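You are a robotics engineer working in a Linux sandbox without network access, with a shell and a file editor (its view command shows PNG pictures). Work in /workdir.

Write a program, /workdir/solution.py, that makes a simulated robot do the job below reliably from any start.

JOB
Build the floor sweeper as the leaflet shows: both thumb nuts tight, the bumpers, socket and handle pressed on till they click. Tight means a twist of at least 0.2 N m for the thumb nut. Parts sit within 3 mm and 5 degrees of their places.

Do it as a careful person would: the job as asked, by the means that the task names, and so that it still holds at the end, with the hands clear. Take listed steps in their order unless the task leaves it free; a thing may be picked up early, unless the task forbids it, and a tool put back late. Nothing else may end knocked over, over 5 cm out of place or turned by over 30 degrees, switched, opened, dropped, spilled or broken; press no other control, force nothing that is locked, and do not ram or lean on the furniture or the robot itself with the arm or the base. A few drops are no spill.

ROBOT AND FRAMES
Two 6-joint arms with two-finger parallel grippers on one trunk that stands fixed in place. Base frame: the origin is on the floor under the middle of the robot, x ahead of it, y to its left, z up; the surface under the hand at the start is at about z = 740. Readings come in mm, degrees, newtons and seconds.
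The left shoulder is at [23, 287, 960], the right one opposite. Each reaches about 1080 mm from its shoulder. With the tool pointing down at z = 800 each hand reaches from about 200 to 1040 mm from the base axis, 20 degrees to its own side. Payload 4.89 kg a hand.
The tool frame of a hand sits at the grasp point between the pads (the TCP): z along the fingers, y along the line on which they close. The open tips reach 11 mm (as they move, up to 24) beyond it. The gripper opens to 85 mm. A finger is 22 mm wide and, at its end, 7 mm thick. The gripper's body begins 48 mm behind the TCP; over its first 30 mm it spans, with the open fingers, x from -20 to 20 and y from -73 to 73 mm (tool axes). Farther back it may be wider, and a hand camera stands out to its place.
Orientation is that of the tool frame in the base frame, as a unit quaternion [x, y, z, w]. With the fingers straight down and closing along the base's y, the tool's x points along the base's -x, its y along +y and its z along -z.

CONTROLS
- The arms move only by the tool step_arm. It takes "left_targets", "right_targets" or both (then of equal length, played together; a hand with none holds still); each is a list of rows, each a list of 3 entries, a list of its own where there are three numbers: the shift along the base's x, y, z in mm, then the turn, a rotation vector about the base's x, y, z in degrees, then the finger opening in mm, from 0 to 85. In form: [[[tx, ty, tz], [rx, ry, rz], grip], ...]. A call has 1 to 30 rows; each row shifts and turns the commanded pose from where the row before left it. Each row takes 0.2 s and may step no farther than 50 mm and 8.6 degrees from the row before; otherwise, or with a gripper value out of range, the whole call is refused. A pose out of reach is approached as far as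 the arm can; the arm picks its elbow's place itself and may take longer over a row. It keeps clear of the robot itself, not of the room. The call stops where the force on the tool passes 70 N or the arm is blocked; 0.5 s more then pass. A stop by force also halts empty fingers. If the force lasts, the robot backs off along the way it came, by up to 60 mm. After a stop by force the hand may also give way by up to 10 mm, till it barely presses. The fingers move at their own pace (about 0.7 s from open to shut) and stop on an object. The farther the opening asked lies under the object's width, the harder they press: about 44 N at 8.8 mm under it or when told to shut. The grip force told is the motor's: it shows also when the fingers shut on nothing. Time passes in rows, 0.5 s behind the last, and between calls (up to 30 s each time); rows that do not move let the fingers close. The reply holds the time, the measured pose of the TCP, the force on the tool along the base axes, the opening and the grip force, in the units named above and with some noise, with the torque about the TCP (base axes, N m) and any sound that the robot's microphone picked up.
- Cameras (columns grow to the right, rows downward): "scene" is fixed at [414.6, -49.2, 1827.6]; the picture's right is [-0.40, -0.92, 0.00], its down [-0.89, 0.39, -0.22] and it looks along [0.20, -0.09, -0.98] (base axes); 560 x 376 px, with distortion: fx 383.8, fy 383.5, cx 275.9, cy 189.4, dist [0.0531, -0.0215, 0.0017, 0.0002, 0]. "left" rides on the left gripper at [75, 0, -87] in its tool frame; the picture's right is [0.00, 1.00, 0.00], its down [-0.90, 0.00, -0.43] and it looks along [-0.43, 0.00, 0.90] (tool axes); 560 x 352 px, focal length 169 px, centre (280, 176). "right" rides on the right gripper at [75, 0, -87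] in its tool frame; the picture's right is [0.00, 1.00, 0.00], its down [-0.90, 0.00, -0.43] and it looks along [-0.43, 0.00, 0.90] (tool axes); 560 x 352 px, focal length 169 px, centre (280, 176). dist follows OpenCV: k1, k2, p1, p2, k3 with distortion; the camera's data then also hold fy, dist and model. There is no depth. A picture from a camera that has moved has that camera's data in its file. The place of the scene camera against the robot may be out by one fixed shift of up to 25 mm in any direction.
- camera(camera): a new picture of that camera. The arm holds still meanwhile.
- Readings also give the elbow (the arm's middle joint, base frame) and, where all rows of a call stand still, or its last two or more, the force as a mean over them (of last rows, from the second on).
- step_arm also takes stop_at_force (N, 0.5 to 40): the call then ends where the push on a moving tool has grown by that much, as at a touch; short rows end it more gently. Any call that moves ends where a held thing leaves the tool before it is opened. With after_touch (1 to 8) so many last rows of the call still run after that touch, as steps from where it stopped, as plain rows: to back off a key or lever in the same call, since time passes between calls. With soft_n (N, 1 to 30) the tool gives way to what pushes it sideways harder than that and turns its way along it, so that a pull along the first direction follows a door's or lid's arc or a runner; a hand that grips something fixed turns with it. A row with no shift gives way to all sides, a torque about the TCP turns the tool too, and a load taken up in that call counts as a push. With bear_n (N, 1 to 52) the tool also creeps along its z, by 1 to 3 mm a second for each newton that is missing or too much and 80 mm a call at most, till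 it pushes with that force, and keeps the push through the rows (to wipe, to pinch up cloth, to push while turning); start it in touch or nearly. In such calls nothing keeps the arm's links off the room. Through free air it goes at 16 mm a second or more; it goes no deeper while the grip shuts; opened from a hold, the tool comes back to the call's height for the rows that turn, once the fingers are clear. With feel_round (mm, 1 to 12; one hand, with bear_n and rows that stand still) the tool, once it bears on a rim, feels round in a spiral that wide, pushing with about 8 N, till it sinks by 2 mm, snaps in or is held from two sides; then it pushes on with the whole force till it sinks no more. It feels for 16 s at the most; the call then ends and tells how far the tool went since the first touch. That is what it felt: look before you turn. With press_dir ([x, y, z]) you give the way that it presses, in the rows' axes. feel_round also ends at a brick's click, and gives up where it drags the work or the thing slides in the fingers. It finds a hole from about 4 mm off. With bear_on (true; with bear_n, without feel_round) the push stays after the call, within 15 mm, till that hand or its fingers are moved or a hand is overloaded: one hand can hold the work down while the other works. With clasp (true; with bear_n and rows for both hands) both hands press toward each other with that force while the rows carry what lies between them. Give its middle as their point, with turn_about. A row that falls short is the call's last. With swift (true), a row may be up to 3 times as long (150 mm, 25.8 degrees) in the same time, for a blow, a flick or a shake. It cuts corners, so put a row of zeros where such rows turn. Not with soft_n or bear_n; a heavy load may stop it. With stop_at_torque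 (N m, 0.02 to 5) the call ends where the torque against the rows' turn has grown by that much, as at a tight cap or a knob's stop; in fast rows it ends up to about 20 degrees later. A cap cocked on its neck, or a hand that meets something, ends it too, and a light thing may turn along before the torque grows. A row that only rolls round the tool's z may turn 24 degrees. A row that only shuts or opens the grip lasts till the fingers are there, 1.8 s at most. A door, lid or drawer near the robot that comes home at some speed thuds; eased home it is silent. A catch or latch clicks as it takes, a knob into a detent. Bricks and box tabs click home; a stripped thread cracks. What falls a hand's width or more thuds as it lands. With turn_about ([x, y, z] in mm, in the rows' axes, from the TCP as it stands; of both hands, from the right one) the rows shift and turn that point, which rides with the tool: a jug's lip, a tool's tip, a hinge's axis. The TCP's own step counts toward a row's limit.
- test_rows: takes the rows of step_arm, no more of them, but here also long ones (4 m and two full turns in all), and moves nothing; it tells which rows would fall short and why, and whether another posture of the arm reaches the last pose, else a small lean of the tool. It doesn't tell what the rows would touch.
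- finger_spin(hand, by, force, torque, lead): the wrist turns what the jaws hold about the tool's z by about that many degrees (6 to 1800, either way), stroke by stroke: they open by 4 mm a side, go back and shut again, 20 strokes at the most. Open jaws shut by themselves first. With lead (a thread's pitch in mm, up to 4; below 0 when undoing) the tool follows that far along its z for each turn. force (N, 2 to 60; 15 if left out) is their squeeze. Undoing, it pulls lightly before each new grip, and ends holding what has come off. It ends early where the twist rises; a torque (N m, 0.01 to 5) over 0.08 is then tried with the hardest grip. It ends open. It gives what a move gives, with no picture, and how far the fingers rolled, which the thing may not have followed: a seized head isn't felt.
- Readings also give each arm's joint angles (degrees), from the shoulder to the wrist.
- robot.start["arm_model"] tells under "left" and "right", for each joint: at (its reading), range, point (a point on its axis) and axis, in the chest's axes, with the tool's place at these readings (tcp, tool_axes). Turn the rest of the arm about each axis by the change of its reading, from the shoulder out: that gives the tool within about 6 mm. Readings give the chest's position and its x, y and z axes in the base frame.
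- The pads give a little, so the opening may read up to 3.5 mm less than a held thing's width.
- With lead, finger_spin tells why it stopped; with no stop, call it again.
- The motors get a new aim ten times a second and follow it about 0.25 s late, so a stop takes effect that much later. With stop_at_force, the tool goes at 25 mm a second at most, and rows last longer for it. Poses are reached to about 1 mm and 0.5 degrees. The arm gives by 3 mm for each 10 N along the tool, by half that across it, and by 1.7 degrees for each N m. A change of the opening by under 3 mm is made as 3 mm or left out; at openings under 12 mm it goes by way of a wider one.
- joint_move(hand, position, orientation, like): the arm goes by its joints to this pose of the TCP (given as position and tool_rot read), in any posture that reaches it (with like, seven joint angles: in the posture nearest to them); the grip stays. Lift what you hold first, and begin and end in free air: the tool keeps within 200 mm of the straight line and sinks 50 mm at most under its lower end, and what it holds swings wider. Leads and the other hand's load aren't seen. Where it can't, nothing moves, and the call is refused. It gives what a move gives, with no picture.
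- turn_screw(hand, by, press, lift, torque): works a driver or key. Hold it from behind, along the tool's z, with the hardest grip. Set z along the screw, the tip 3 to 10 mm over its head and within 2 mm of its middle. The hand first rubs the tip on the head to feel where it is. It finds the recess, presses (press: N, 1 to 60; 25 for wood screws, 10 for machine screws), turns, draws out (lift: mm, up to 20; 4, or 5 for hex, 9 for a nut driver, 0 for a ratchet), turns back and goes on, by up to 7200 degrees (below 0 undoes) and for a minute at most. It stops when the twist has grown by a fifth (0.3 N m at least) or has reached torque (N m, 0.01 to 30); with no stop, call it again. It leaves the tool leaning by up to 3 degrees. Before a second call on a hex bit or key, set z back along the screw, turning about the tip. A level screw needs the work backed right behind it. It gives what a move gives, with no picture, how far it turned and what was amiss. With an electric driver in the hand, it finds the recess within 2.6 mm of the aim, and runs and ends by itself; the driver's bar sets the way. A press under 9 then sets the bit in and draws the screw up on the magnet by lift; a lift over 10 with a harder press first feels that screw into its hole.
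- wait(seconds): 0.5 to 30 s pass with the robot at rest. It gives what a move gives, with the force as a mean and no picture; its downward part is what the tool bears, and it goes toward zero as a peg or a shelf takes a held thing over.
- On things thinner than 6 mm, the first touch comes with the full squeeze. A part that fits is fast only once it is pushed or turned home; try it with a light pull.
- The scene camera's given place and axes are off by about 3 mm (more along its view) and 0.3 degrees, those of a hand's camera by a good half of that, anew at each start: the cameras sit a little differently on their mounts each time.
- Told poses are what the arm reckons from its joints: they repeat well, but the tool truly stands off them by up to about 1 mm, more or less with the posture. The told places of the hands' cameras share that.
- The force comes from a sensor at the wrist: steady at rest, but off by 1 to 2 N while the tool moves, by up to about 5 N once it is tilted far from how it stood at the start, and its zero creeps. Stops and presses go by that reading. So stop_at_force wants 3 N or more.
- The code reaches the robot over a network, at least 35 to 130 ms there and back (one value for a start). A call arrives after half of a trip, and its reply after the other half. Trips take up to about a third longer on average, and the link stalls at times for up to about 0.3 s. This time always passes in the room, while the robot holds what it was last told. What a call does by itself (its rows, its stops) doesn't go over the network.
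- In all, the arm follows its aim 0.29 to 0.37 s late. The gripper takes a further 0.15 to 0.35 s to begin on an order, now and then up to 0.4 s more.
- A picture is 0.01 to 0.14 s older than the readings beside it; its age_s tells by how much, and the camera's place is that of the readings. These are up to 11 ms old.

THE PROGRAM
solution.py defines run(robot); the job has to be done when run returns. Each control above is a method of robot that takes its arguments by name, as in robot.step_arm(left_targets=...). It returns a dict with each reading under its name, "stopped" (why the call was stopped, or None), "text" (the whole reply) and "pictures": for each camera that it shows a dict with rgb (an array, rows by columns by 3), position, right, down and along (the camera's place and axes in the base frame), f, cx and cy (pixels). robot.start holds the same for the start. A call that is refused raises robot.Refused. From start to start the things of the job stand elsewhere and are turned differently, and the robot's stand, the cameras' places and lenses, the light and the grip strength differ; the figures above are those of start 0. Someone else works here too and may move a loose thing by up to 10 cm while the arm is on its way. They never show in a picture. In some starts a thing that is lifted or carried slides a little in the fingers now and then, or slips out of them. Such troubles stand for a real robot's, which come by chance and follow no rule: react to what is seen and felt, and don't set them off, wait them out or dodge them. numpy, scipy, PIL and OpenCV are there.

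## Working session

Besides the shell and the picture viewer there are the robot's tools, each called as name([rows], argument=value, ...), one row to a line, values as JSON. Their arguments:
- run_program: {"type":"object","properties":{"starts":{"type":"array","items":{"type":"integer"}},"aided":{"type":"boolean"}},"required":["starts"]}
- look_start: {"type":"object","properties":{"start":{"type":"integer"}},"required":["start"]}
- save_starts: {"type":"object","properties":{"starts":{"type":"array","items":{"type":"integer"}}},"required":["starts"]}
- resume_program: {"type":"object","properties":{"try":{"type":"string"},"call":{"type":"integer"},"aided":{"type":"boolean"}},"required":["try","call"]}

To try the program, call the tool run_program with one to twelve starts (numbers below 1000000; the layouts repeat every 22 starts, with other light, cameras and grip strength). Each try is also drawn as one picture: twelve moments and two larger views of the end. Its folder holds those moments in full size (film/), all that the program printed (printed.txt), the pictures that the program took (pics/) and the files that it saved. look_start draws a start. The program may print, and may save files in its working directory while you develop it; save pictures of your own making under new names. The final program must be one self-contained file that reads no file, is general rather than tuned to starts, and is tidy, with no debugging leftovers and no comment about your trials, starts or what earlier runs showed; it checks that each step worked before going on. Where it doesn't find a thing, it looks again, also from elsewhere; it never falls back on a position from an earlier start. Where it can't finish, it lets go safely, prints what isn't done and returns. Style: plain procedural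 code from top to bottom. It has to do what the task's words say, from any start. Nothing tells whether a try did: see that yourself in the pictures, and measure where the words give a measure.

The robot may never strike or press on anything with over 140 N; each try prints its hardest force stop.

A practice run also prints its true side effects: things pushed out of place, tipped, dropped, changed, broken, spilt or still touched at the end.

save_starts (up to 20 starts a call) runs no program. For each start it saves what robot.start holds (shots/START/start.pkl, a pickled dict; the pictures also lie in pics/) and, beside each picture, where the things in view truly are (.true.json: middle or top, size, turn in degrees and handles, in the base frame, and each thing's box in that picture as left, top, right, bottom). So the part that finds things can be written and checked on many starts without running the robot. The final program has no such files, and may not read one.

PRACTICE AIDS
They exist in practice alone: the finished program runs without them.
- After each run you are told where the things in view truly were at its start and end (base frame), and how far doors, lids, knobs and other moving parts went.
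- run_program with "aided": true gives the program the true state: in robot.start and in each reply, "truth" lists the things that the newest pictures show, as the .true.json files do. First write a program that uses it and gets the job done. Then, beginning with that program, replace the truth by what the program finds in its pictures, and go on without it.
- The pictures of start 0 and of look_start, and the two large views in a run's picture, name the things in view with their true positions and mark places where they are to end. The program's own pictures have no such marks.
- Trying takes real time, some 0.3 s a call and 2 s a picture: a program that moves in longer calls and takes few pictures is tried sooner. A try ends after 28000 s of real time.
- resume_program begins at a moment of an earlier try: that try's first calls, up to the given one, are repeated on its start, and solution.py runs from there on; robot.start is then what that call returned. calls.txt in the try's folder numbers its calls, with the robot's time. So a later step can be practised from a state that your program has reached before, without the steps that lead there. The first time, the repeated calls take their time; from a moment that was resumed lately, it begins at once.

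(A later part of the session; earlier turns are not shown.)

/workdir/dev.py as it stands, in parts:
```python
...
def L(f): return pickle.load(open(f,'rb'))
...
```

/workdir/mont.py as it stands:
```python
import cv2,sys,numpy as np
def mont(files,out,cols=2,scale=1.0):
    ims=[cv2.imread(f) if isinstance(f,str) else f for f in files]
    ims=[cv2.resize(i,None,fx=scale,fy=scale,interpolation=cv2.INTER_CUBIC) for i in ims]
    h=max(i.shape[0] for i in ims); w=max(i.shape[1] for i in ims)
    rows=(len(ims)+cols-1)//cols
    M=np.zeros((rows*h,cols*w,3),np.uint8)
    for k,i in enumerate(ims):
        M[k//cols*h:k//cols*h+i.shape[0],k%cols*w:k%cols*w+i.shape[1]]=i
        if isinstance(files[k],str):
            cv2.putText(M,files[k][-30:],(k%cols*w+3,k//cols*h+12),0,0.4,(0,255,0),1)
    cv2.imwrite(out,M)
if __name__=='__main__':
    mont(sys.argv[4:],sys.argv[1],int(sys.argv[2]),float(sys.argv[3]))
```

```bash
cd /workdir && cat src/30_world.py dev.py t3.py lib0.py e1.py
```

```text
# ---------------------------------------------------------------- what lies on the bench

ROOM = {"bench": 740.0, "clutter": None}
THINGS = []
MAP_CORNER, MAP_SIZE, CELL = np.array([200.0, -900.0]), (500, 900), 2.0
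VOXEL, TALLEST = 6.0, 330.0
FLAT = (6, 6, 0.3, 0.05, 0.05, 4)
FREE = (4, 4, 4, 15, 15, 15)
LONG = (6, 6, 4, 5, 5, 5)
GOOD_FIT = 0.3


def things(kind, state=None):
    return [thing for thing in THINGS if thing["kind"] == kind and state in (None, thing["state"])]


def add_thing(kind, place):
    THINGS.append({"kind": kind, "shape": SHAPES[kind], "pose": place, "state": "loose"})
    return THINGS[-1]


def forget(thing):
    THINGS[:] = [other for other in THINGS if other is not thing]


def middle_of(thing):
    return apply(thing["pose"], thing["shape"]["middle"])


def bodies(*but):
    return [(thing["shape"], thing["pose"]) for thing in THINGS if not any(thing is other for other in but)]


def leeway_of(kind):
    return FLAT if kind == "chassis" else LONG if SHAPES[kind]["radius"] > 40 else FREE


def map_points(height, step=1):
    rows, columns = np.mgrid[:MAP_SIZE[0]:step, :MAP_SIZE[1]:step]
    return np.dstack([MAP_CORNER[0] + rows * CELL, MAP_CORNER[1] + columns * CELL,
                      np.full(rows.shape, ROOM["bench"] + height)])


def map_cells(points):
    return np.round((np.asarray(points)[..., :2] - MAP_CORNER) / CELL).astype(np.int32)


def disc(radius):
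    return cv2.getStructuringElement(cv2.MORPH_ELLIPSE, (2 * round(radius / CELL) + 1,) * 2)


def mosaic(views, layers, height):
    """One layer of each view, laid on a level plane; steep and near views count most."""
    points, total, weights = map_points(height), 0.0, 1e-9
    for view, layer in zip(views, layers):
        pixels, sight = project(view, points), eye_of(view)[:3, 3] - points
        far = np.linalg.norm(sight, axis=2)
        weight = sample(open_pixels(view), pixels, cv2.BORDER_CONSTANT) * (300 / far) ** 2
        weight *= np.maximum(sight[..., 2] / far - 0.5, 0) ** 3
        total, weights = total + weight * sample(layer.astype(np.float32), pixels), weights + weight
    return (total / weights).astype(np.float32)


def footprints(shapes, margin):
    mask = np.zeros(MAP_SIZE, np.uint8)
    for shape, place in shapes:
        cv2.fillConvexPoly(mask, cv2.convexHull(map_cells(apply(place, shape["corners"]))[:, ::-1].copy()), 1)
    return cv2.dilate(mask, disc(margin)) > 0


def best_views(views, point, count):
    """The numbers of the views that show a point best."""
    rated = []
    for number, view in enumerate(views):
        sight = eye_of(view)[:3, 3] - point
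        if sample(open_pixels(view), project(view, point)[None, None], cv2.BORDER_CONSTANT)[0, 0] > 0.99:
            rated.append((sight @ sight / max(sight[2], 1), number))
    return [number for _, number in sorted(rated)[:count]]


def resting_guesses(kind, spot, upright):
    """Poses in which a part may lie with its middle near a spot."""
    shape, count = SHAPES[kind], 2500
    if kind == "chassis" or upright:
        lean = np.zeros(count)
    elif kind in ("wheel", "nut", "bumper"):
        lean = RANDOM.uniform(0, 180 if kind == "nut" else 90, count) * (RANDOM.random(count) < 0.9)
    else:
        leans = {"cover": [0], "pan": [0, 0, 0, 90, 160], "comb": [0, 90], "socket": [0, 75, 90, 90, 90, 105, 180]}
        lean = RANDOM.choice(leans.get(kind, [90]), count)
    rotations = Rotation.from_euler("xz", np.column_stack([lean, RANDOM.uniform(0, 360, count)]), degrees=True)
    places = np.tile(np.eye(4), (count, 1, 1))
    places[:, :3, :3] = rotations.as_matrix()
    marked = shape["skin"][shape["skin_paint"] != STEEL]
    scatter = RANDOM.normal(size=(count, 3)) * (3 + 0.05 * shape["radius"])
    places[:, :3, 3] = spot - rotations.apply((marked.min(axis=0) + marked.max(axis=0)) / 2) + scatter
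    raised = 0 if kind == "chassis" else RANDOM.uniform(0, support_height(spot) + 10, count)
    places[:, 2, 3] = ROOM["bench"] - (places[:, 2, :3] @ shape["corners"].T).min(axis=1) + raised
    return places


def support_height(spot):
    """How high the chassis or the cover stands under a spot."""
    height = 0.0
    for thing in things("chassis") + things("cover"):
        if np.all(np.abs(apply(inverse(thing["pose"]), spot)[:2]) < (105, 80)):
            top = WALL_TOP if thing["kind"] == "chassis" else COVER_TOP
            height = max(height, thing["pose"][2, 3] + top - ROOM["bench"])
    return height


SIGNS = {"chassis": ((GREY,), 20, 45), "cover": ((RED,), 16, 45), "pan": ((BLUE,), 16, 22),
         "comb": ((YELLOW,), 24, 14), "handle": ((DARK,), 180, 10), "roller": ((DARK,), 22, 22),
         "socket": ((GREEN,), 18, 10), "wheel": ((DARK, WHITE), 20, 10), "nut": ((DARK,), 16, 8),
         "bumper": ((WHITE,), 16, 8)}


def likely_spots(views, tables, kind, height, count):
    """Where blobs of about a part's paint and size lie."""
    colours, _, size = SIGNS[kind]
    layers = [np.clip(table[..., list(colours)] + 1, 0, 2).sum(axis=2) / 2 * (table[..., colours[0]] != 0.15)
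              for table in tables]
    plan = mosaic(views, layers, height)
    blobs = cv2.GaussianBlur(plan, (0, 0), size / CELL) - cv2.GaussianBlur(plan, (0, 0), 2 * size / CELL)
    if "beyond" in ROOM:
        blobs[ROOM["beyond"]] = 0
    peaks = np.argwhere((blobs == cv2.dilate(blobs, disc(size))) & (blobs > 0.03))
    peaks = sorted(peaks, key=lambda cell: -blobs[tuple(cell)])[:count]
    return [np.append(MAP_CORNER + cell * CELL, ROOM["bench"] + height) for cell in peaks]


def find_parts(views, kinds):
    """Adds those parts of these kinds that are still missing and show in the views."""
    others = bodies()
    tables = [paint_table(view, others) for view in views]
    found = []
    for kind in kinds:
        missing = COUNTS[kind] - len(things(kind))
        for height in {"handle": (180, 12), "comb": (24, 4)}.get(kind, (SIGNS[kind][1],)) if missing else ():
            for spot in likely_spots(views, tables, kind, height, 2 * missing + 2):
                chosen = best_views(views, spot, 3)
                guesses = resting_guesses(kind, spot, height > 100)
                place, merit = search_pose([views[k] for k in chosen], [tables[k] for k in chosen], SHAPES[kind],
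                                           guesses, leeway_of(kind), others, tries=3)
                found.append((merit, kind, place))
                log("  cand", kind, spot, place[:3, 3], place[:3, 2], round(merit, 2))
    for merit, kind, place in sorted(found, key=lambda entry: -entry[0]):
        skin = apply(place, SHAPES[kind]["skin"])
        clash = [np.mean(distance_to(shape, apply(inverse(where), skin)) < 0) > 0.25
                 or np.mean(distance_to(SHAPES[kind], apply(inverse(place) @ where, shape["skin"])) < 0) > 0.25
                 for shape, where in bodies()]
        if merit > GOOD_FIT and len(things(kind)) < COUNTS[kind] and not any(clash):
            add_thing(kind, place)
            log("found", kind, place[:3, 3], place[:3, 2], round(merit, 2))


def find_all_parts(views):
    for kinds in (["chassis"], ["cover", "pan", "comb", "socket"], ["handle", "roller"], ["wheel", "nut", "bumper"]):
        if any(len(things(kind)) < COUNTS[kind] for kind in kinds):
            find_parts(views, kinds)


def shows_bench(views, height, step=1):
    """The map cells at a height through which some view sees the bare bench."""
    points, seen = map_points(height, step), False
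    for view in views:
        if "bench" not in view:
            wood = ((view["paint"][..., BENCH] > 0.8) & (open_pixels(view) > 0)).astype(np.uint8)
            _, labels, stats, _ = cv2.connectedComponentsWithStats(cv2.erode(wood, np.ones((3, 3), np.uint8)))
            view["bench"] = ((stats[labels, cv2.CC_STAT_AREA] > 400) & (labels > 0)).astype(np.float32)
        seen = seen | (sample(view["bench"], project(view, points), cv2.BORDER_CONSTANT) > 0.9)
    return seen


def map_bench(views):
    """Finds the wooden top, and the large foreign things on it among which no part can lie."""
    wood = shows_bench(views, 0).astype(np.uint8)
    _, labels, stats, _ = cv2.connectedComponentsWithStats(cv2.morphologyEx(wood, cv2.MORPH_OPEN, disc(10)))
    cells = np.argwhere(labels == 1 + np.argmax(stats[1:, cv2.CC_STAT_AREA]))
    top = np.zeros(MAP_SIZE, np.uint8)
    cv2.fillConvexPoly(top, cv2.boxPoints(cv2.minAreaRect(cells[:, ::-1].copy())).astype(np.int32), 1)
    ROOM["top"] = top > 0
    pale = mosaic(views, [view["paint"][..., WHITE] for view in views], 0) > 0.5
    pale = cv2.morphologyEx(ndimage.binary_fill_holes(pale).astype(np.uint8), cv2.MORPH_OPEN, disc(90))
    ROOM["beyond"] = (cv2.erode(pale, disc(16)) > 0) & ROOM["top"] | (cv2.dilate(top, disc(120)) == 0)


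def map_clutter(views):
    """A distance field of all that is no part: what no view sees the bench through."""
    step = round(VOXEL / CELL)
    standing = (ROOM["top"] & ~footprints(bodies(), 10))[::step, ::step]
    height = np.zeros(standing.shape)
    for level in np.arange(VOXEL, TALLEST, 2 * VOXEL):
        standing &= ~shows_bench(views, level, step)
        height[standing] = level + 2 * VOXEL
    top = ROOM["top"][::step, ::step]
    rows = np.flatnonzero(top.any(axis=1))
    beside = np.clip((ndimage.distance_transform_edt(~top) * VOXEL - 150) * 2.5, 0, TALLEST)
    beside[:(2 * rows[0] + rows[-1]) // 3] = 0
    rim = ndimage.distance_transform_edt(top) * VOXEL < 30
    height = np.where(rim, beside, height)
    height[rows[-1] + 3:] = 3 * TALLEST
    ROOM["height"] = height
    levels = np.arange(0, 2 * TALLEST, VOXEL)
    ROOM["clutter"] = ndimage.distance_transform_edt(levels >= height[..., None]).astype(np.float32) * VOXEL - VOXEL / 2


def find_racks(views):
    """Adds the two boards, whose forks and pegs the fingers have to miss."""
    combs, handles = things("comb"), things("handle")
    if len(combs) == 2 and handles:
        first, second = sorted(map(middle_of, combs), key=lambda at: -np.linalg.norm(at - middle_of(handles[0])))
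        ahead = combs[0]["pose"][:3, 1] * np.sign(combs[0]["pose"][:3, 1] @ (second - first))
        guess = pose([*first[:2], ROOM["bench"]], turn(Z * heading(ahead)))
        add_thing("rack", fit_edges(views, SHAPES["rack"], guess, (1, 2, 0.1, 0.02, 0.02, 0.5), bodies(), (2, 1.5))[0])
    images = [cv2.GaussianBlur(view["image"], (0, 0), 0.6) for view in views]
    redness = mosaic(views, [(i[..., 0] + i[..., 2] - 2 * i[..., 1]) / (i.sum(axis=2) + 0.1) for i in images], 8)
    light = np.log(mosaic(views, [i.sum(axis=2) for i in images], 12) + 0.1)
    bare = ROOM["top"] & ~footprints(bodies(), 4) & (mosaic(views, [v["paint"][..., BENCH] for v in views], 8) > 0.7)
    redness = np.clip((redness - np.median(redness[bare])) / 0.02, -1, 1) * bare
    spots = np.clip((cv2.GaussianBlur(light, (0, 0), 4) - light) / 0.15, -1, 1) * bare
    best = (-np.inf, None)
    for yaw in range(0, 180, 2):
        local = np.abs(np.dstack(np.mgrid[-70:71, -70:71]) * CELL @ turn(Z * yaw)[:2, :2])
        inside, around = (local < (125, 23.5)).all(axis=2), (local < (135, 33.5)).all(axis=2)
        around &= ~inside
        pegs = np.hypot(np.abs(local[..., 0] - 78) - 26, local[..., 1]) < 3
        ring = np.abs(np.linalg.norm(local, axis=2) - 8) < 3
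        score = (cv2.filter2D(redness, -1, inside / inside.sum() - around / around.sum())
                 + cv2.filter2D(spots, -1, pegs / pegs.sum() + 0.5 * ring / ring.sum()))
        cell = np.unravel_index(np.argmax(score), score.shape)
        if score[cell] > best[0]:
            best = (score[cell], pose([*(MAP_CORNER + np.multiply(cell, CELL)), ROOM["bench"]], turn(Z * yaw)))
    near = [views[k] for k in best_views(views, best[1][:3, 3], 4)]
    add_thing("strip", fit_edges(near, SHAPES["strip"], best[1], (2, 2, 0.1, 0.02, 0.02, 1), bodies(), (2, 1.5))[0])
    log("strip", best[0], THINGS[-1]["pose"][:3, 3])


import os
os.environ["OPENBLAS_NUM_THREADS"]="1"
import glob,pickle,cv2,numpy as np,sys,time,json
from mont import mont
np.set_printoptions(precision=2,suppress=True,linewidth=200)
for f in sorted(glob.glob('/workdir/src/*.py')): exec(compile(open(f).read(),f,'exec'))
for h in HANDS: MOUNT[h]=np.eye(4)
def L(f): return pickle.load(open(f,'rb'))
def V0(f,hand):
    d=L(f); v=make_view(d,hand,pose(*d['tool']),d['gap']); v['rgb']=d['rgb']; return v
PAL=np.array([[60,110,160],[0,0,0],[255,255,255],[0,0,0],[0,255,255],[255,0,0],[0,0,255],[0,200,0]],'f')
def classimg(v): return np.clip(v['paint']@PAL,0,255).astype('u1')
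def bgrof(v): return np.ascontiguousarray(np.clip(v['image'][:,:,::-1]*125,0,255).astype('u1'))
def overlay(v,shape,place,others=(),size=460,margin=12,reach=2,wide=1):
    px=project(v,apply(place,shape['corners']))
    lo=np.clip(px.min(0)-margin,0,[540,330]);hi=np.clip(px.max(0)+margin,lo+10,[560,352]); lo=lo.astype(int);hi=hi.astype(int)
    s=min(size*wide/(hi-lo)[0],size/(hi-lo)[1])
    im=cv2.resize(bgrof(v)[lo[1]:hi[1],lo[0]:hi[0]],None,fx=s,fy=s,interpolation=cv2.INTER_CUBIC)
    pts,n,found,w=find_edges(v,shape,place,others,reach)
    p=project(v,apply(place,pts))
    for a,b,t in zip(p,found,w):
        ok=t>.25 and np.linalg.norm(a-b)<.8
        cv2.circle(im,tuple((((a-lo+.5)*s-.5)*8).astype(int)),8,(0,255,0) if ok else (0,0,255),-1,cv2.LINE_AA,3)
    return im
def log(*a): print(*a)
def planimg(views,h=10):
    im=np.dstack([mosaic(views,[v['image'][...,k] for v in views],h) for k in(2,1,0)]); im=np.clip(im*125,0,255).astype('u1')
    if 'height' in ROOM:
        H=cv2.resize(ROOM['height'].astype('f'),None,fx=3,fy=3,interpolation=cv2.INTER_NEAREST)[1:501,:900]
        im[...,2]=np.where(H>0,np.clip(110+H/2.3,0,255),im[...,2]); im[...,1]=np.where(H>0,im[...,1]//2,im[...,1])
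    if 'beyond' in ROOM: im[...,0]=np.where(ROOM['beyond'],220,im[...,0])
    S=1.3; im=cv2.resize(im,None,fx=S,fy=S)
    for t in THINGS:
        for c,_ in t['shape']['solids']:
            p=((apply(t['pose'],c)[:,:2]-MAP_CORNER)/CELL+.5)*S-.5
            cv2.polylines(im,[cv2.convexHull((p[:,::-1]*8).astype(np.int32))],True,{'nut':(255,0,255),'bumper':(255,255,0)}.get(t['kind'],(0,255,0)),1,cv2.LINE_8,3)
    return np.ascontiguousarray(im[::-1,::-1][20:-50,130:-100])
from dev import *
import dev
ims=[]
for s in (9,8):
    CAST.clear(); THINGS.clear(); ROOM.pop('beyond',0)
    vs=[V0(f,f.split('_')[-1][:-4]) for f in sorted(glob.glob(f'runs/005_start{s}/*sv*.pkl'))]
    for h in HANDS: MOUNT[h]=np.eye(4)
    out=[]; dev.log=lambda *a: out.append('%s%s %d,%d %.2f'%('*' if a[0]=='found' else '',a[1][:3],*a[-3][:2],a[-1])) if a[0]!='strip' else print(a)
    t=time.time(); map_bench(vs); t1=time.time(); find_all_parts(vs); t2=time.time(); map_clutter(vs); t3=time.time(); find_racks(vs); print(t1-t,t2-t1,t3-t2,time.time()-t3)
    print('; '.join(out))
    ims.append(planimg(vs))
mont(ims,'v/a.png',2)
import numpy as np, cv2, pickle, json, time
from scipy.spatial.transform import Rotation as Rot
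S={}
DOWN=np.diag([-1.,1,-1])
def rz(a): return Rot.from_euler('z',a,degrees=True).as_matrix()
def ry(a): return Rot.from_euler('y',a,degrees=True).as_matrix()
def rx(a): return Rot.from_euler('x',a,degrees=True).as_matrix()
def pose(h):
    r=S['r']; return np.array(r[h+'_position'],float),Rot.from_quat(r[h+'_tool_rot']).as_matrix()
def brief(h):
    r=S['r']; return '%s t=%.1f p=%s F=%s T=%s gap=%s gf=%s stop=%s'%(h,r['clock'],r[h+'_position'],r[h+'_force'],r[h+'_wrist_torque'],r[h+'_finger_gap'],r[h+'_finger_force'],r['stopped'])
def init(robot):
    S['robot']=robot; S['r']=robot.start; S['g']={h:robot.start[h+'_finger_gap'] if robot.start[h+'_finger_force']<5 else 0 for h in('left','right')}; S['n']=0
    S['g']={h:min(85,v) for h,v in S['g'].items()}
def step(h,rows,**k):
    S['r']=S['robot'].step_arm(**{h+'_targets':rows},**k); S['g'][h]=rows[-1][2]
    if S['r']['stopped']: print('STOP',S['r']['stopped'])
    return S['r']
def go(h,p=None,R=None,g=None,v=45,w=8,**k):
    p0,R0=pose(h)
    p=p0 if p is None else np.array(p,float); R=R0 if R is None else R
    g=S['g'][h] if g is None else g
    rv=Rot.from_matrix(R@R0.T).as_rotvec(degrees=True)
    n=int(max(1,np.ceil(np.linalg.norm(p-p0)/v),np.ceil(np.linalg.norm(rv)/w)))
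    rows=[[((p-p0)/n).tolist(),(rv/n).tolist(),float(g)]]*n
    for i in range(0,n,30):
        r=step(h,rows[i:i+30],**k)
        if r['stopped']: break
    return r
def grip(h,g): return step(h,[[[0,0,0],[0,0,0],float(g)]]*3)
def shot(h,name):
    r=S['robot'].camera(camera=h); p=r['pictures'][h]
    d=dict(p); d['truth']=r.get('truth'); d['tool']=pose(h) if h!='scene' else None; d['gap']=S['r'].get(h+'_finger_gap')
    pickle.dump(d,open('%03d_%s.pkl'%(S['n'],name),'wb')); S['n']+=1
    return r
CAM=np.array([75,0,-87.])
def view(h,tgt,dist,yaw,tilt,name,off=10):
    """camera looks at tgt from dist; tilt: line of sight from vertical (toward heading yaw)"""
    d=rz(yaw)@ry(-tilt)@np.array([0,0,-1.])
    R=rz(yaw)@ry(-(tilt-off))@DOWN
    p=np.array(tgt)-d*dist-R@CAM
    go(h,p,R); print(name,np.round(p),brief(h)); return shot(h,name)
def run(robot):
    init(robot)
    h='right'
    for h in ('left','right'):
        p,R=pose(h); go(h,[p[0],p[1],1100])
    for h,s in (('left',1),('right',-1)):
        o='right' if s>0 else 'left'
        go(o,[420,-s*540,1100],DOWN)
        for x,y,yaw in((560,420,0),(560,100,0),(780,120,-70),(800,330,-100),(800,480,-100)):
            go(h,[x,s*y,1100],rz(yaw*-s)@DOWN); print(brief(h)); shot(h,'sv_'+h)
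    go(h,[420,-540,1100],DOWN)
    go(h,[350,-150,800],DOWN,0)
    def st(d,n=1,**k):
        r=step(h,[[d,[0,0,0],0]]*n,**k); print(d,n,k,brief(h)); return r
    for d in ([0,0,0],[.2,0,0],[.2,0,0],[-.2,0,0],[-.2,0,0],[0,.5,0],[0,-.5,0],[0,0,.3],[0,0,-.3],[1,0,0],[-1,0,0],[5,0,0],[-5,0,0],[0,20,0],[0,-20,0],[0,0,0],[0,0,-20],[0,0,20]): st(d)
    r=st([0,0,-5],10,stop_at_force=4); print(r['text'])
    st([0,0,0],3); st([0,0,.5]);st([0,0,.5]);st([0,0,.5]); st([0,0,3])
    r=st([0,0,-1],10,stop_at_force=3); st([0,0,0],3); st([0,0,-1]); st([0,0,-2]); st([0,0,10])
    r=st([0,0,0],3,bear_n=15); print(r['text']); st([0,0,0],3); st([0,0,10])
    r=robot.wait(seconds=.5); print(r.keys())
    st([0,0,30],3)
```

View /workdir/v/a.png

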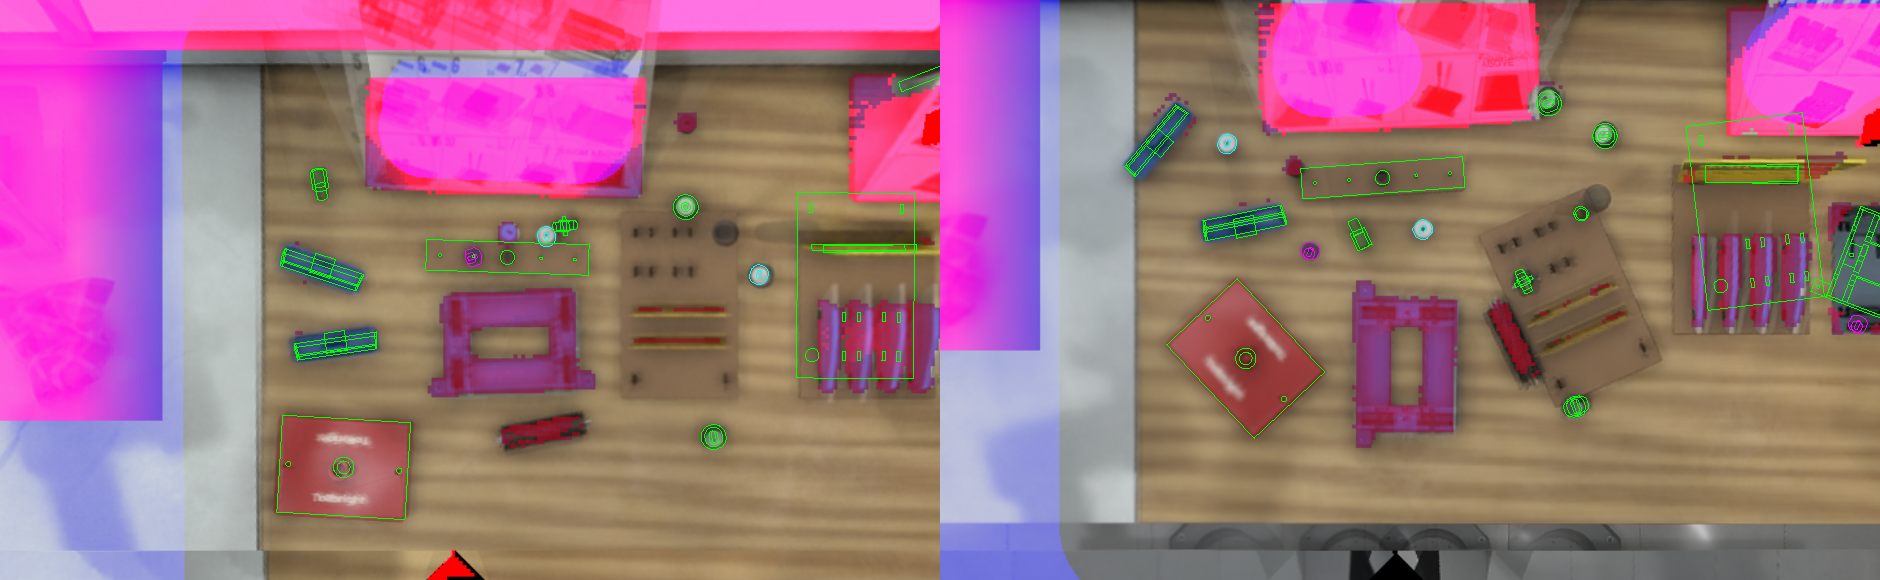

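```bash
cd /workdir && ls runs/005_start9 runs/005_start9/* | head -60; ls shots/0 shots/0/pics; cat shots/0/pics/*scene.true.json | head -c 3000
```

```text
runs/005_start9/000_sv_left.pkl
runs/005_start9/001_sv_left.pkl
runs/005_start9/002_sv_left.pkl
runs/005_start9/003_sv_left.pkl
runs/005_start9/004_sv_left.pkl
runs/005_start9/005_sv_right.pkl
runs/005_start9/006_sv_right.pkl
runs/005_start9/007_sv_right.pkl
runs/005_start9/008_sv_right.pkl
runs/005_start9/009_sv_right.pkl
runs/005_start9/calls.txt
runs/005_start9/film.png
runs/005_start9/printed.txt
runs/005_start9/solution.py

runs/005_start9:
000_sv_left.pkl
001_sv_left.pkl
002_sv_left.pkl
003_sv_left.pkl
004_sv_left.pkl
005_sv_right.pkl
006_sv_right.pkl
007_sv_right.pkl
008_sv_right.pkl
009_sv_right.pkl
calls.txt
film
film.png
pics
printed.txt
solution.py

runs/005_start9/film:
00_0s.png
01_6s.png
02_11s.png
03_25s.png
04_34s.png
05_40s.png
06_45s.png
07_51s.png
08_56s.png
09_67s.png
10_72s.png
11_74s.png

runs/005_start9/pics:
000_left.json
000_left.png
000_right.json
000_right.png
000_scene.json
000_scene.png
006_left.json
006_left.png
008_left.json
008_left.png
011_left.json
011_left.png
shots/0:
pics
start.pkl

shots/0/pics:
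000_left.json
000_left.png
000_left.true.json
000_right.json
000_right.png
000_right.true.json
000_scene.json
000_scene.png
000_scene.true.json
{"time_s": 0.0, "things": [{"name": "sweeper chassis", "centre": [628.0, -84.0, 768.0], "size": [248.0, 150.0, 57.0], "yaw": -95.0, "tilt": 0, "foot_top_z": [740.0, 797.0], "box": [218, 158, 309, 233]}, {"name": "brush roller", "centre": [441.0, -427.0, 759.0], "size": [147.0, 36.0, 36.0], "yaw": -43.0, "tilt": 71, "foot_top_z": [735.0, 782.0], "box": [387, 180, 412, 230]}, {"name": "drive wheel", "centre": [932.0, -430.0, 754.0], "size": [30.0, 38.0, 38.0], "yaw": 139.0, "tilt": 121, "foot_top_z": [730.0, 778.0], "box": [318, 53, 330, 63]}, {"name": "drive wheel", "centre": [668.0, -450.0, 754.0], "size": [30.0, 38.0, 38.0], "yaw": 143.0, "tilt": 111, "foot_top_z": [727.0, 781.0]}, {"name": "drive wheel", "centre": [779.0, -447.0, 754.0], "size": [30.0, 38.0, 38.0], "yaw": 130.0, "tilt": 62, "foot_top_z": [728.0, 780.0], "box": [345, 94, 358, 105]}, {"name": "drive wheel", "centre": [867.0, -486.0, 754.0], "size": [30.0, 38.0, 38.0], "yaw": 53.0, "tilt": 62, "foot_top_z": [728.0, 780.0], "box": [347, 63, 356, 76]}, {"name": "brush comb", "centre": [645.0, -345.0, 761.0], "size": [143.0, 3.0, 26.0], "yaw": -90.0, "tilt": 0, "foot_top_z": [748.0, 774.0], "box": [317, 141, 364, 163]}, {"name": "dust pan", "centre": [664.0, 96.0, 756.0], "size": [128.0, 37.0, 32.0], "yaw": -3.0, "tilt": 0, "foot_top_z": [740.0, 772.0], "box": [182, 185, 208, 231]}, {"name": "brush comb", "centre": [692.0, -345.0, 761.0], "size": [143.0, 3.0, 26.0], "yaw": -90.0, "tilt": 0, "foot_top_z": [748.0, 774.0], "box": [311, 126, 357, 149]}, {"name": "dust pan", "centre": [868.0, 181.0, 756.0], "size": [128.0, 37.0, 32.0], "yaw": -132.0, "tilt": 0, "foot_top_z":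 [740.0, 772.0], "box": [117, 143, 165, 169]}, {"name": "sweeper cover", "centre": [505.0, 225.0, 757.0], "size": [200.0, 152.0, 35.0], "yaw": 5.0, "tilt": 0, "foot_top_z": [740.0, 775.0], "box": [141, 235, 214, 331]}, {"name": "thumb nut", "centre": [766.0, 117.0, 747.0], "size": [27.0, 27.0, 15.0], "yaw": 156.0, "tilt": 0, "foot_top_z": [740.0, 755.0], "box": [170, 173, 180, 184]}, {"name": "corner bumper", "centre": [775.0, -137.0, 755.0], "size": [27.0, 27.0, 14.0], "yaw": 2.0, "tilt": 0, "foot_top_z": [748.0, 762.0], "box": [251, 135, 261, 146]}, {"name": "thumb nut", "centre": [481.0, -75.0, 747.0], "size": [27.0, 27.0, 15.0], "yaw": -174.0, "tilt": 0, "foot_top_z": [740.0, 755.0], "box": [273, 238, 282, 248]}, {"name": "corner bumper", "centre": [426.0, -220.0, 747.0], "size": [27.0, 27.0, 14.0], "yaw": 175.0, "tilt": 0, "foot_top_z": [740.0, 754.0], "box": [329, 235, 340, 245]}, {"name": "handle socket", "centre": [770.0, -42.0, 760.0], "size": [25.0, 25.0, 46.0], "yaw": 19.0, "tilt": 90, "foot_top_z": [748.0, 773.0], "box": [218, 146, 235, 162]}]}
```

```bash
cd /workdir && cat > t4.py <<'E'
import json,glob,numpy as np,cv2
from mont import mont
im=np.full((700,1100,3),255,'u1')
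col={'sweeper chassis':(100,100,100),'brush roller':(0,0,0),'drive wheel':(0,128,255),'brush comb':(0,220,220),'dust pan':(255,0,0),'sweeper cover':(0,0,255),'thumb nut':(255,0,255),'corner bumper':(255,255,0),'handle socket':(0,200,0)}
names=set()
for s in range(22):
    seen={}
    for f in glob.glob(f'shots/{s}/pics/*.true.json'):
        for t in json.load(open(f))['things']: seen[tuple(t['centre'])]=t
    for c,t in seen.items():
        names.add(t['name'])
        p=(int((550-c[1])*.8),int((1150-c[0])*.8))
        cv2.circle(im,p,4,col.get(t['name'],(0,0,120)),-1); cv2.putText(im,str(s),(p[0]+4,p[1]),0,.3,(0,0,0))
for y in range(-800,600,100): cv2.putText(im,str(y),(int((550-y)*.8)-10,690),0,.4,(0,0,0))
for x in range(300,1200,100): cv2.putText(im,str(x),(0,int((1150-x)*.8)),0,.4,(0,0,0))
cv2.imwrite('v/b.png',im); print(names)
mont([cv2.imread(f'shots/{s}/pics/000_scene.png') for s in range(12)],'v/c.png',4)
E
python3 t4.py
```

```text
{'brush comb', 'sweeper chassis', 'drive wheel', 'thumb nut', 'corner bumper', 'sweeper cover', 'brush roller', 'handle socket', 'dust pan'}
```

View /workdir/v/b.png

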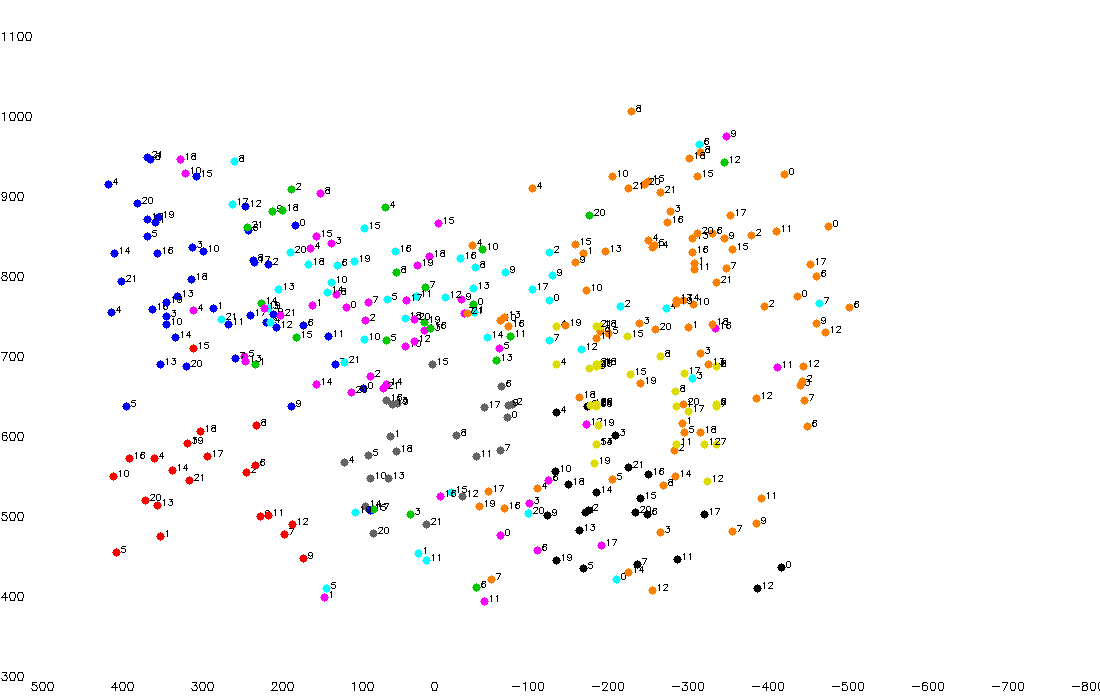

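View /workdir/v/c.png

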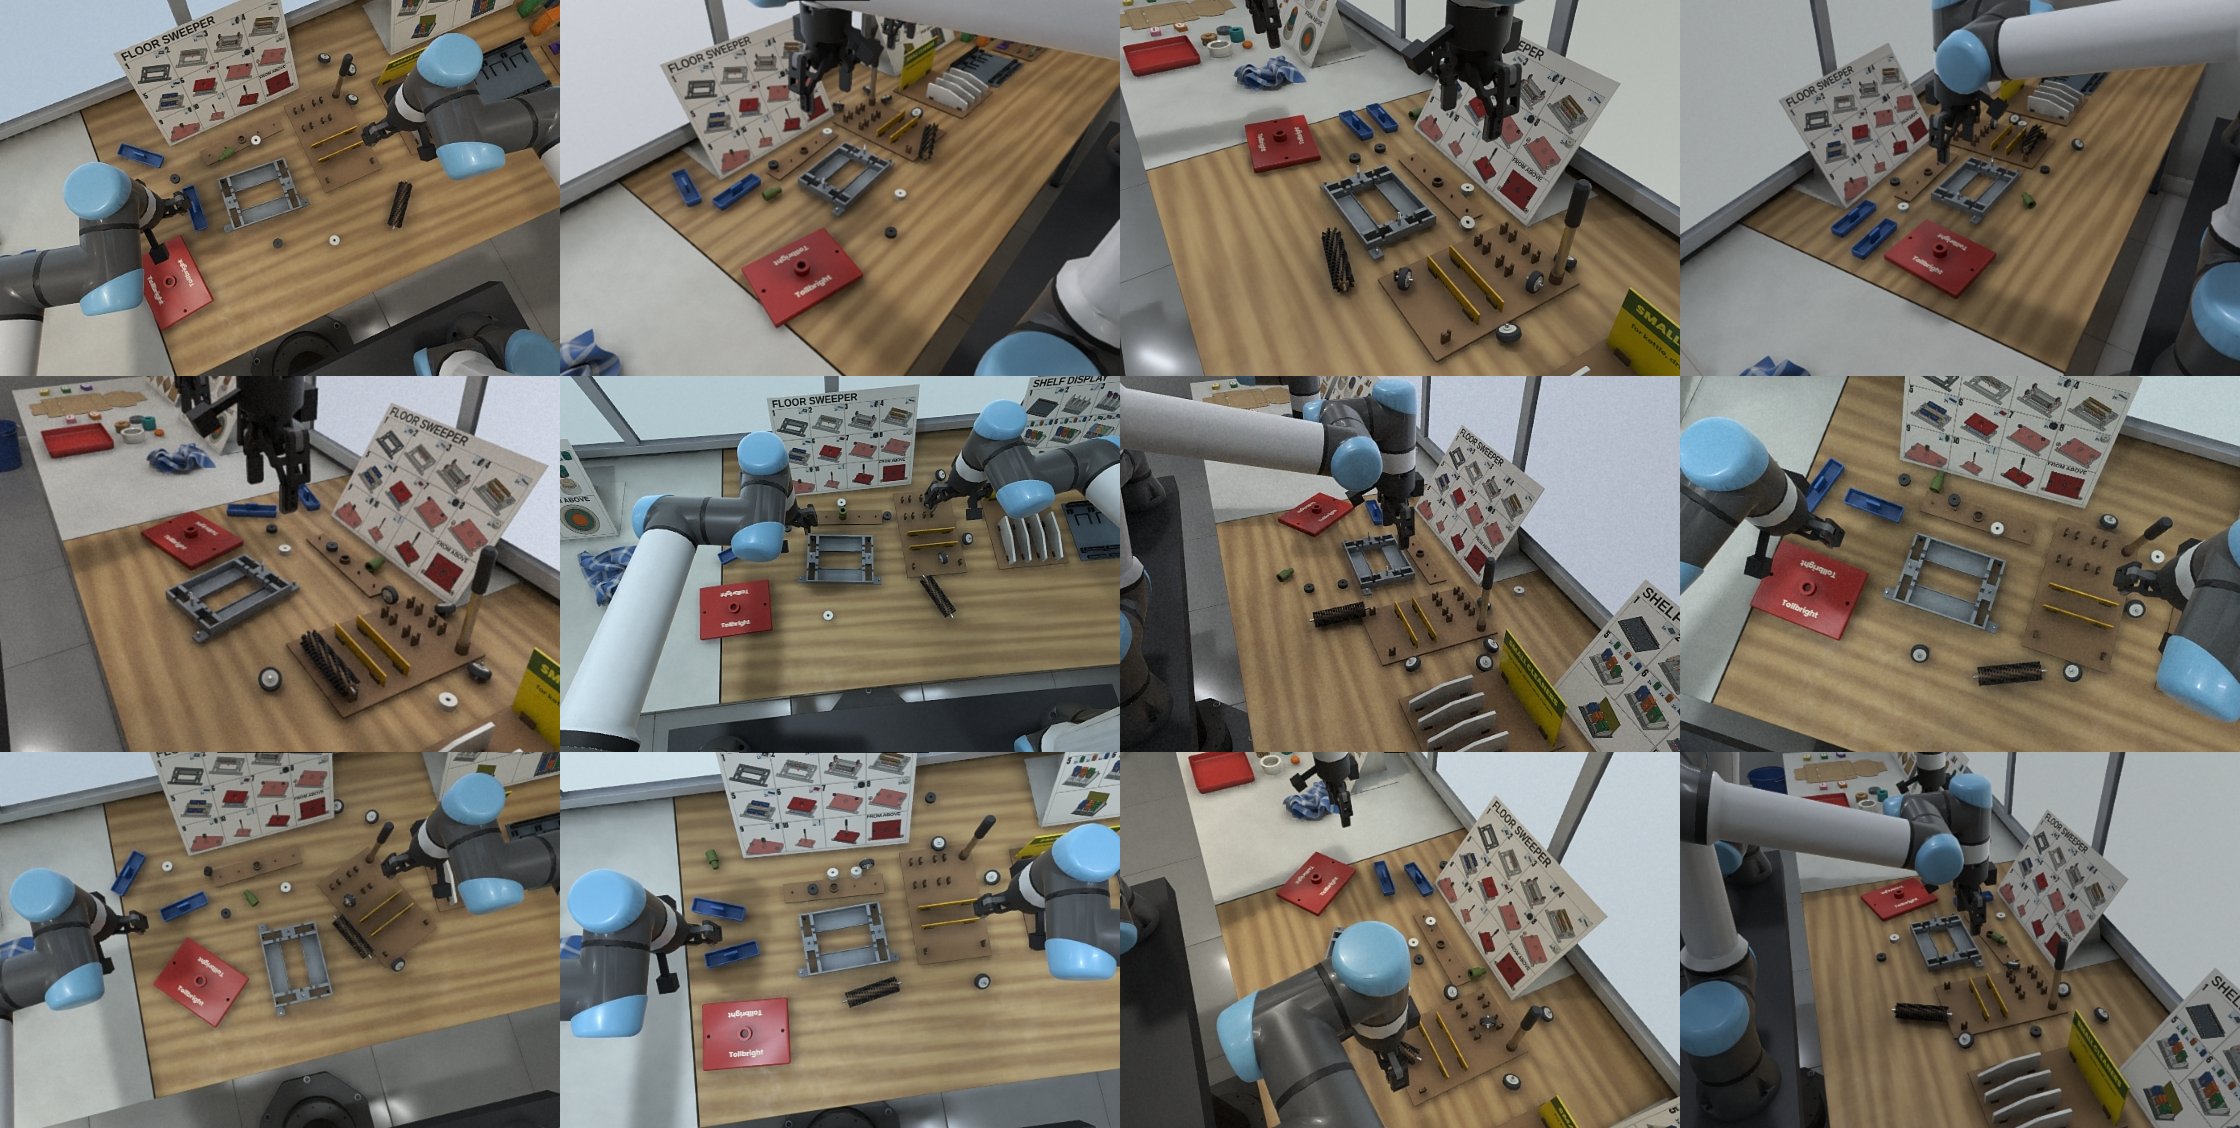

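```bash
cd /workdir && cat > t4.py <<'E'
from dev import *
st=L('shots/0/start.pkl')
am=st['arm_model']
for h in HANDS:
    print(h, {k:(v if k!='joints' else None) for k,v in am[h].items()})
    for j in am[h].get('joints',[]): print('  ',j)
ims=[]
for s,ks in ((8,(2,3,7,8)),(9,(3,8))):
    for k in ks:
        f=glob.glob(f'runs/005_start{s}/00{k}_sv*.pkl')[0]; ims.append(L(f)['rgb'][:,:,::-1])
mont(ims,'v/a.png',3,1.2)
E
python3 t4.py
```

```text
left {'at': [15.43, 16.07, 0.0, 86.89, 102.94, 89.99, 15.47], 'range': [[-170.0, 170.0], [-95.0, 112.0], [0.0, 0.0], [2.0, 164.0], [-66.0, 273.0], [-170.0, 170.0], [-175.0, 175.0]], 'point': [[60.0, 420.0, 0.0], [23.3, 287.0, 0.0], [23.3, 287.0, 0.0], [171.5, 381.9, 408.4], [539.8, 280.3, 320.5], [506.0, 157.9, 320.5], [602.3, 131.3, 220.4]], 'axis': [[0.0, 0.0, -1.0], [0.2661, 0.9639, 0.0], [0.0, 0.0, 0.0], [0.2661, 0.9639, 0.0], [-0.2661, -0.9639, 0.0], [0.9639, -0.2661, -0.0004], [0.0004, 0.0, 1.0]], 'slides': [False, False, False, False, False, False, False], 'tcp': [602.3, 131.3, 78.4], 'tool_axes': [[-1.0, -0.0007, 0.0004], [-0.0007, 1.0, 0.0], [-0.0004, 0.0, -1.0]]}
right {'at': [-10.03, 2.62, 0.0, 101.51, 104.1, 89.98, -9.94], 'range': [[-170.0, 170.0], [-95.0, 112.0], [0.0, 0.0], [2.0, 164.0], [-66.0, 273.0], [-170.0, 170.0], [-175.0, 175.0]], 'point': [[60.0, -420.0, 0.0], [84.0, -284.1, 0.0], [84.0, -284.1, 0.0], [80.3, -416.5, 424.6], [454.7, -482.7, 328.8], [476.8, -357.6, 328.8], [575.2, -375.0, 228.8]], 'axis': [[0.0, 0.0, 1.0], [0.1742, 0.9847, 0.0], [0.0, 0.0, 0.0], [0.1742, 0.9847, 0.0], [-0.1742, -0.9847, 0.0], [-0.9847, 0.1742, 0.0005], [-0.0005, 0.0005, -1.0]], 'slides': [False, False, False, False, False, False, False], 'tcp': [575.1, -374.9, 86.7], 'tool_axes': [[-1.0, 0.0016, 0.0005], [0.0016, 1.0, 0.0005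], [-0.0005, 0.0005, -1.0]]}
```

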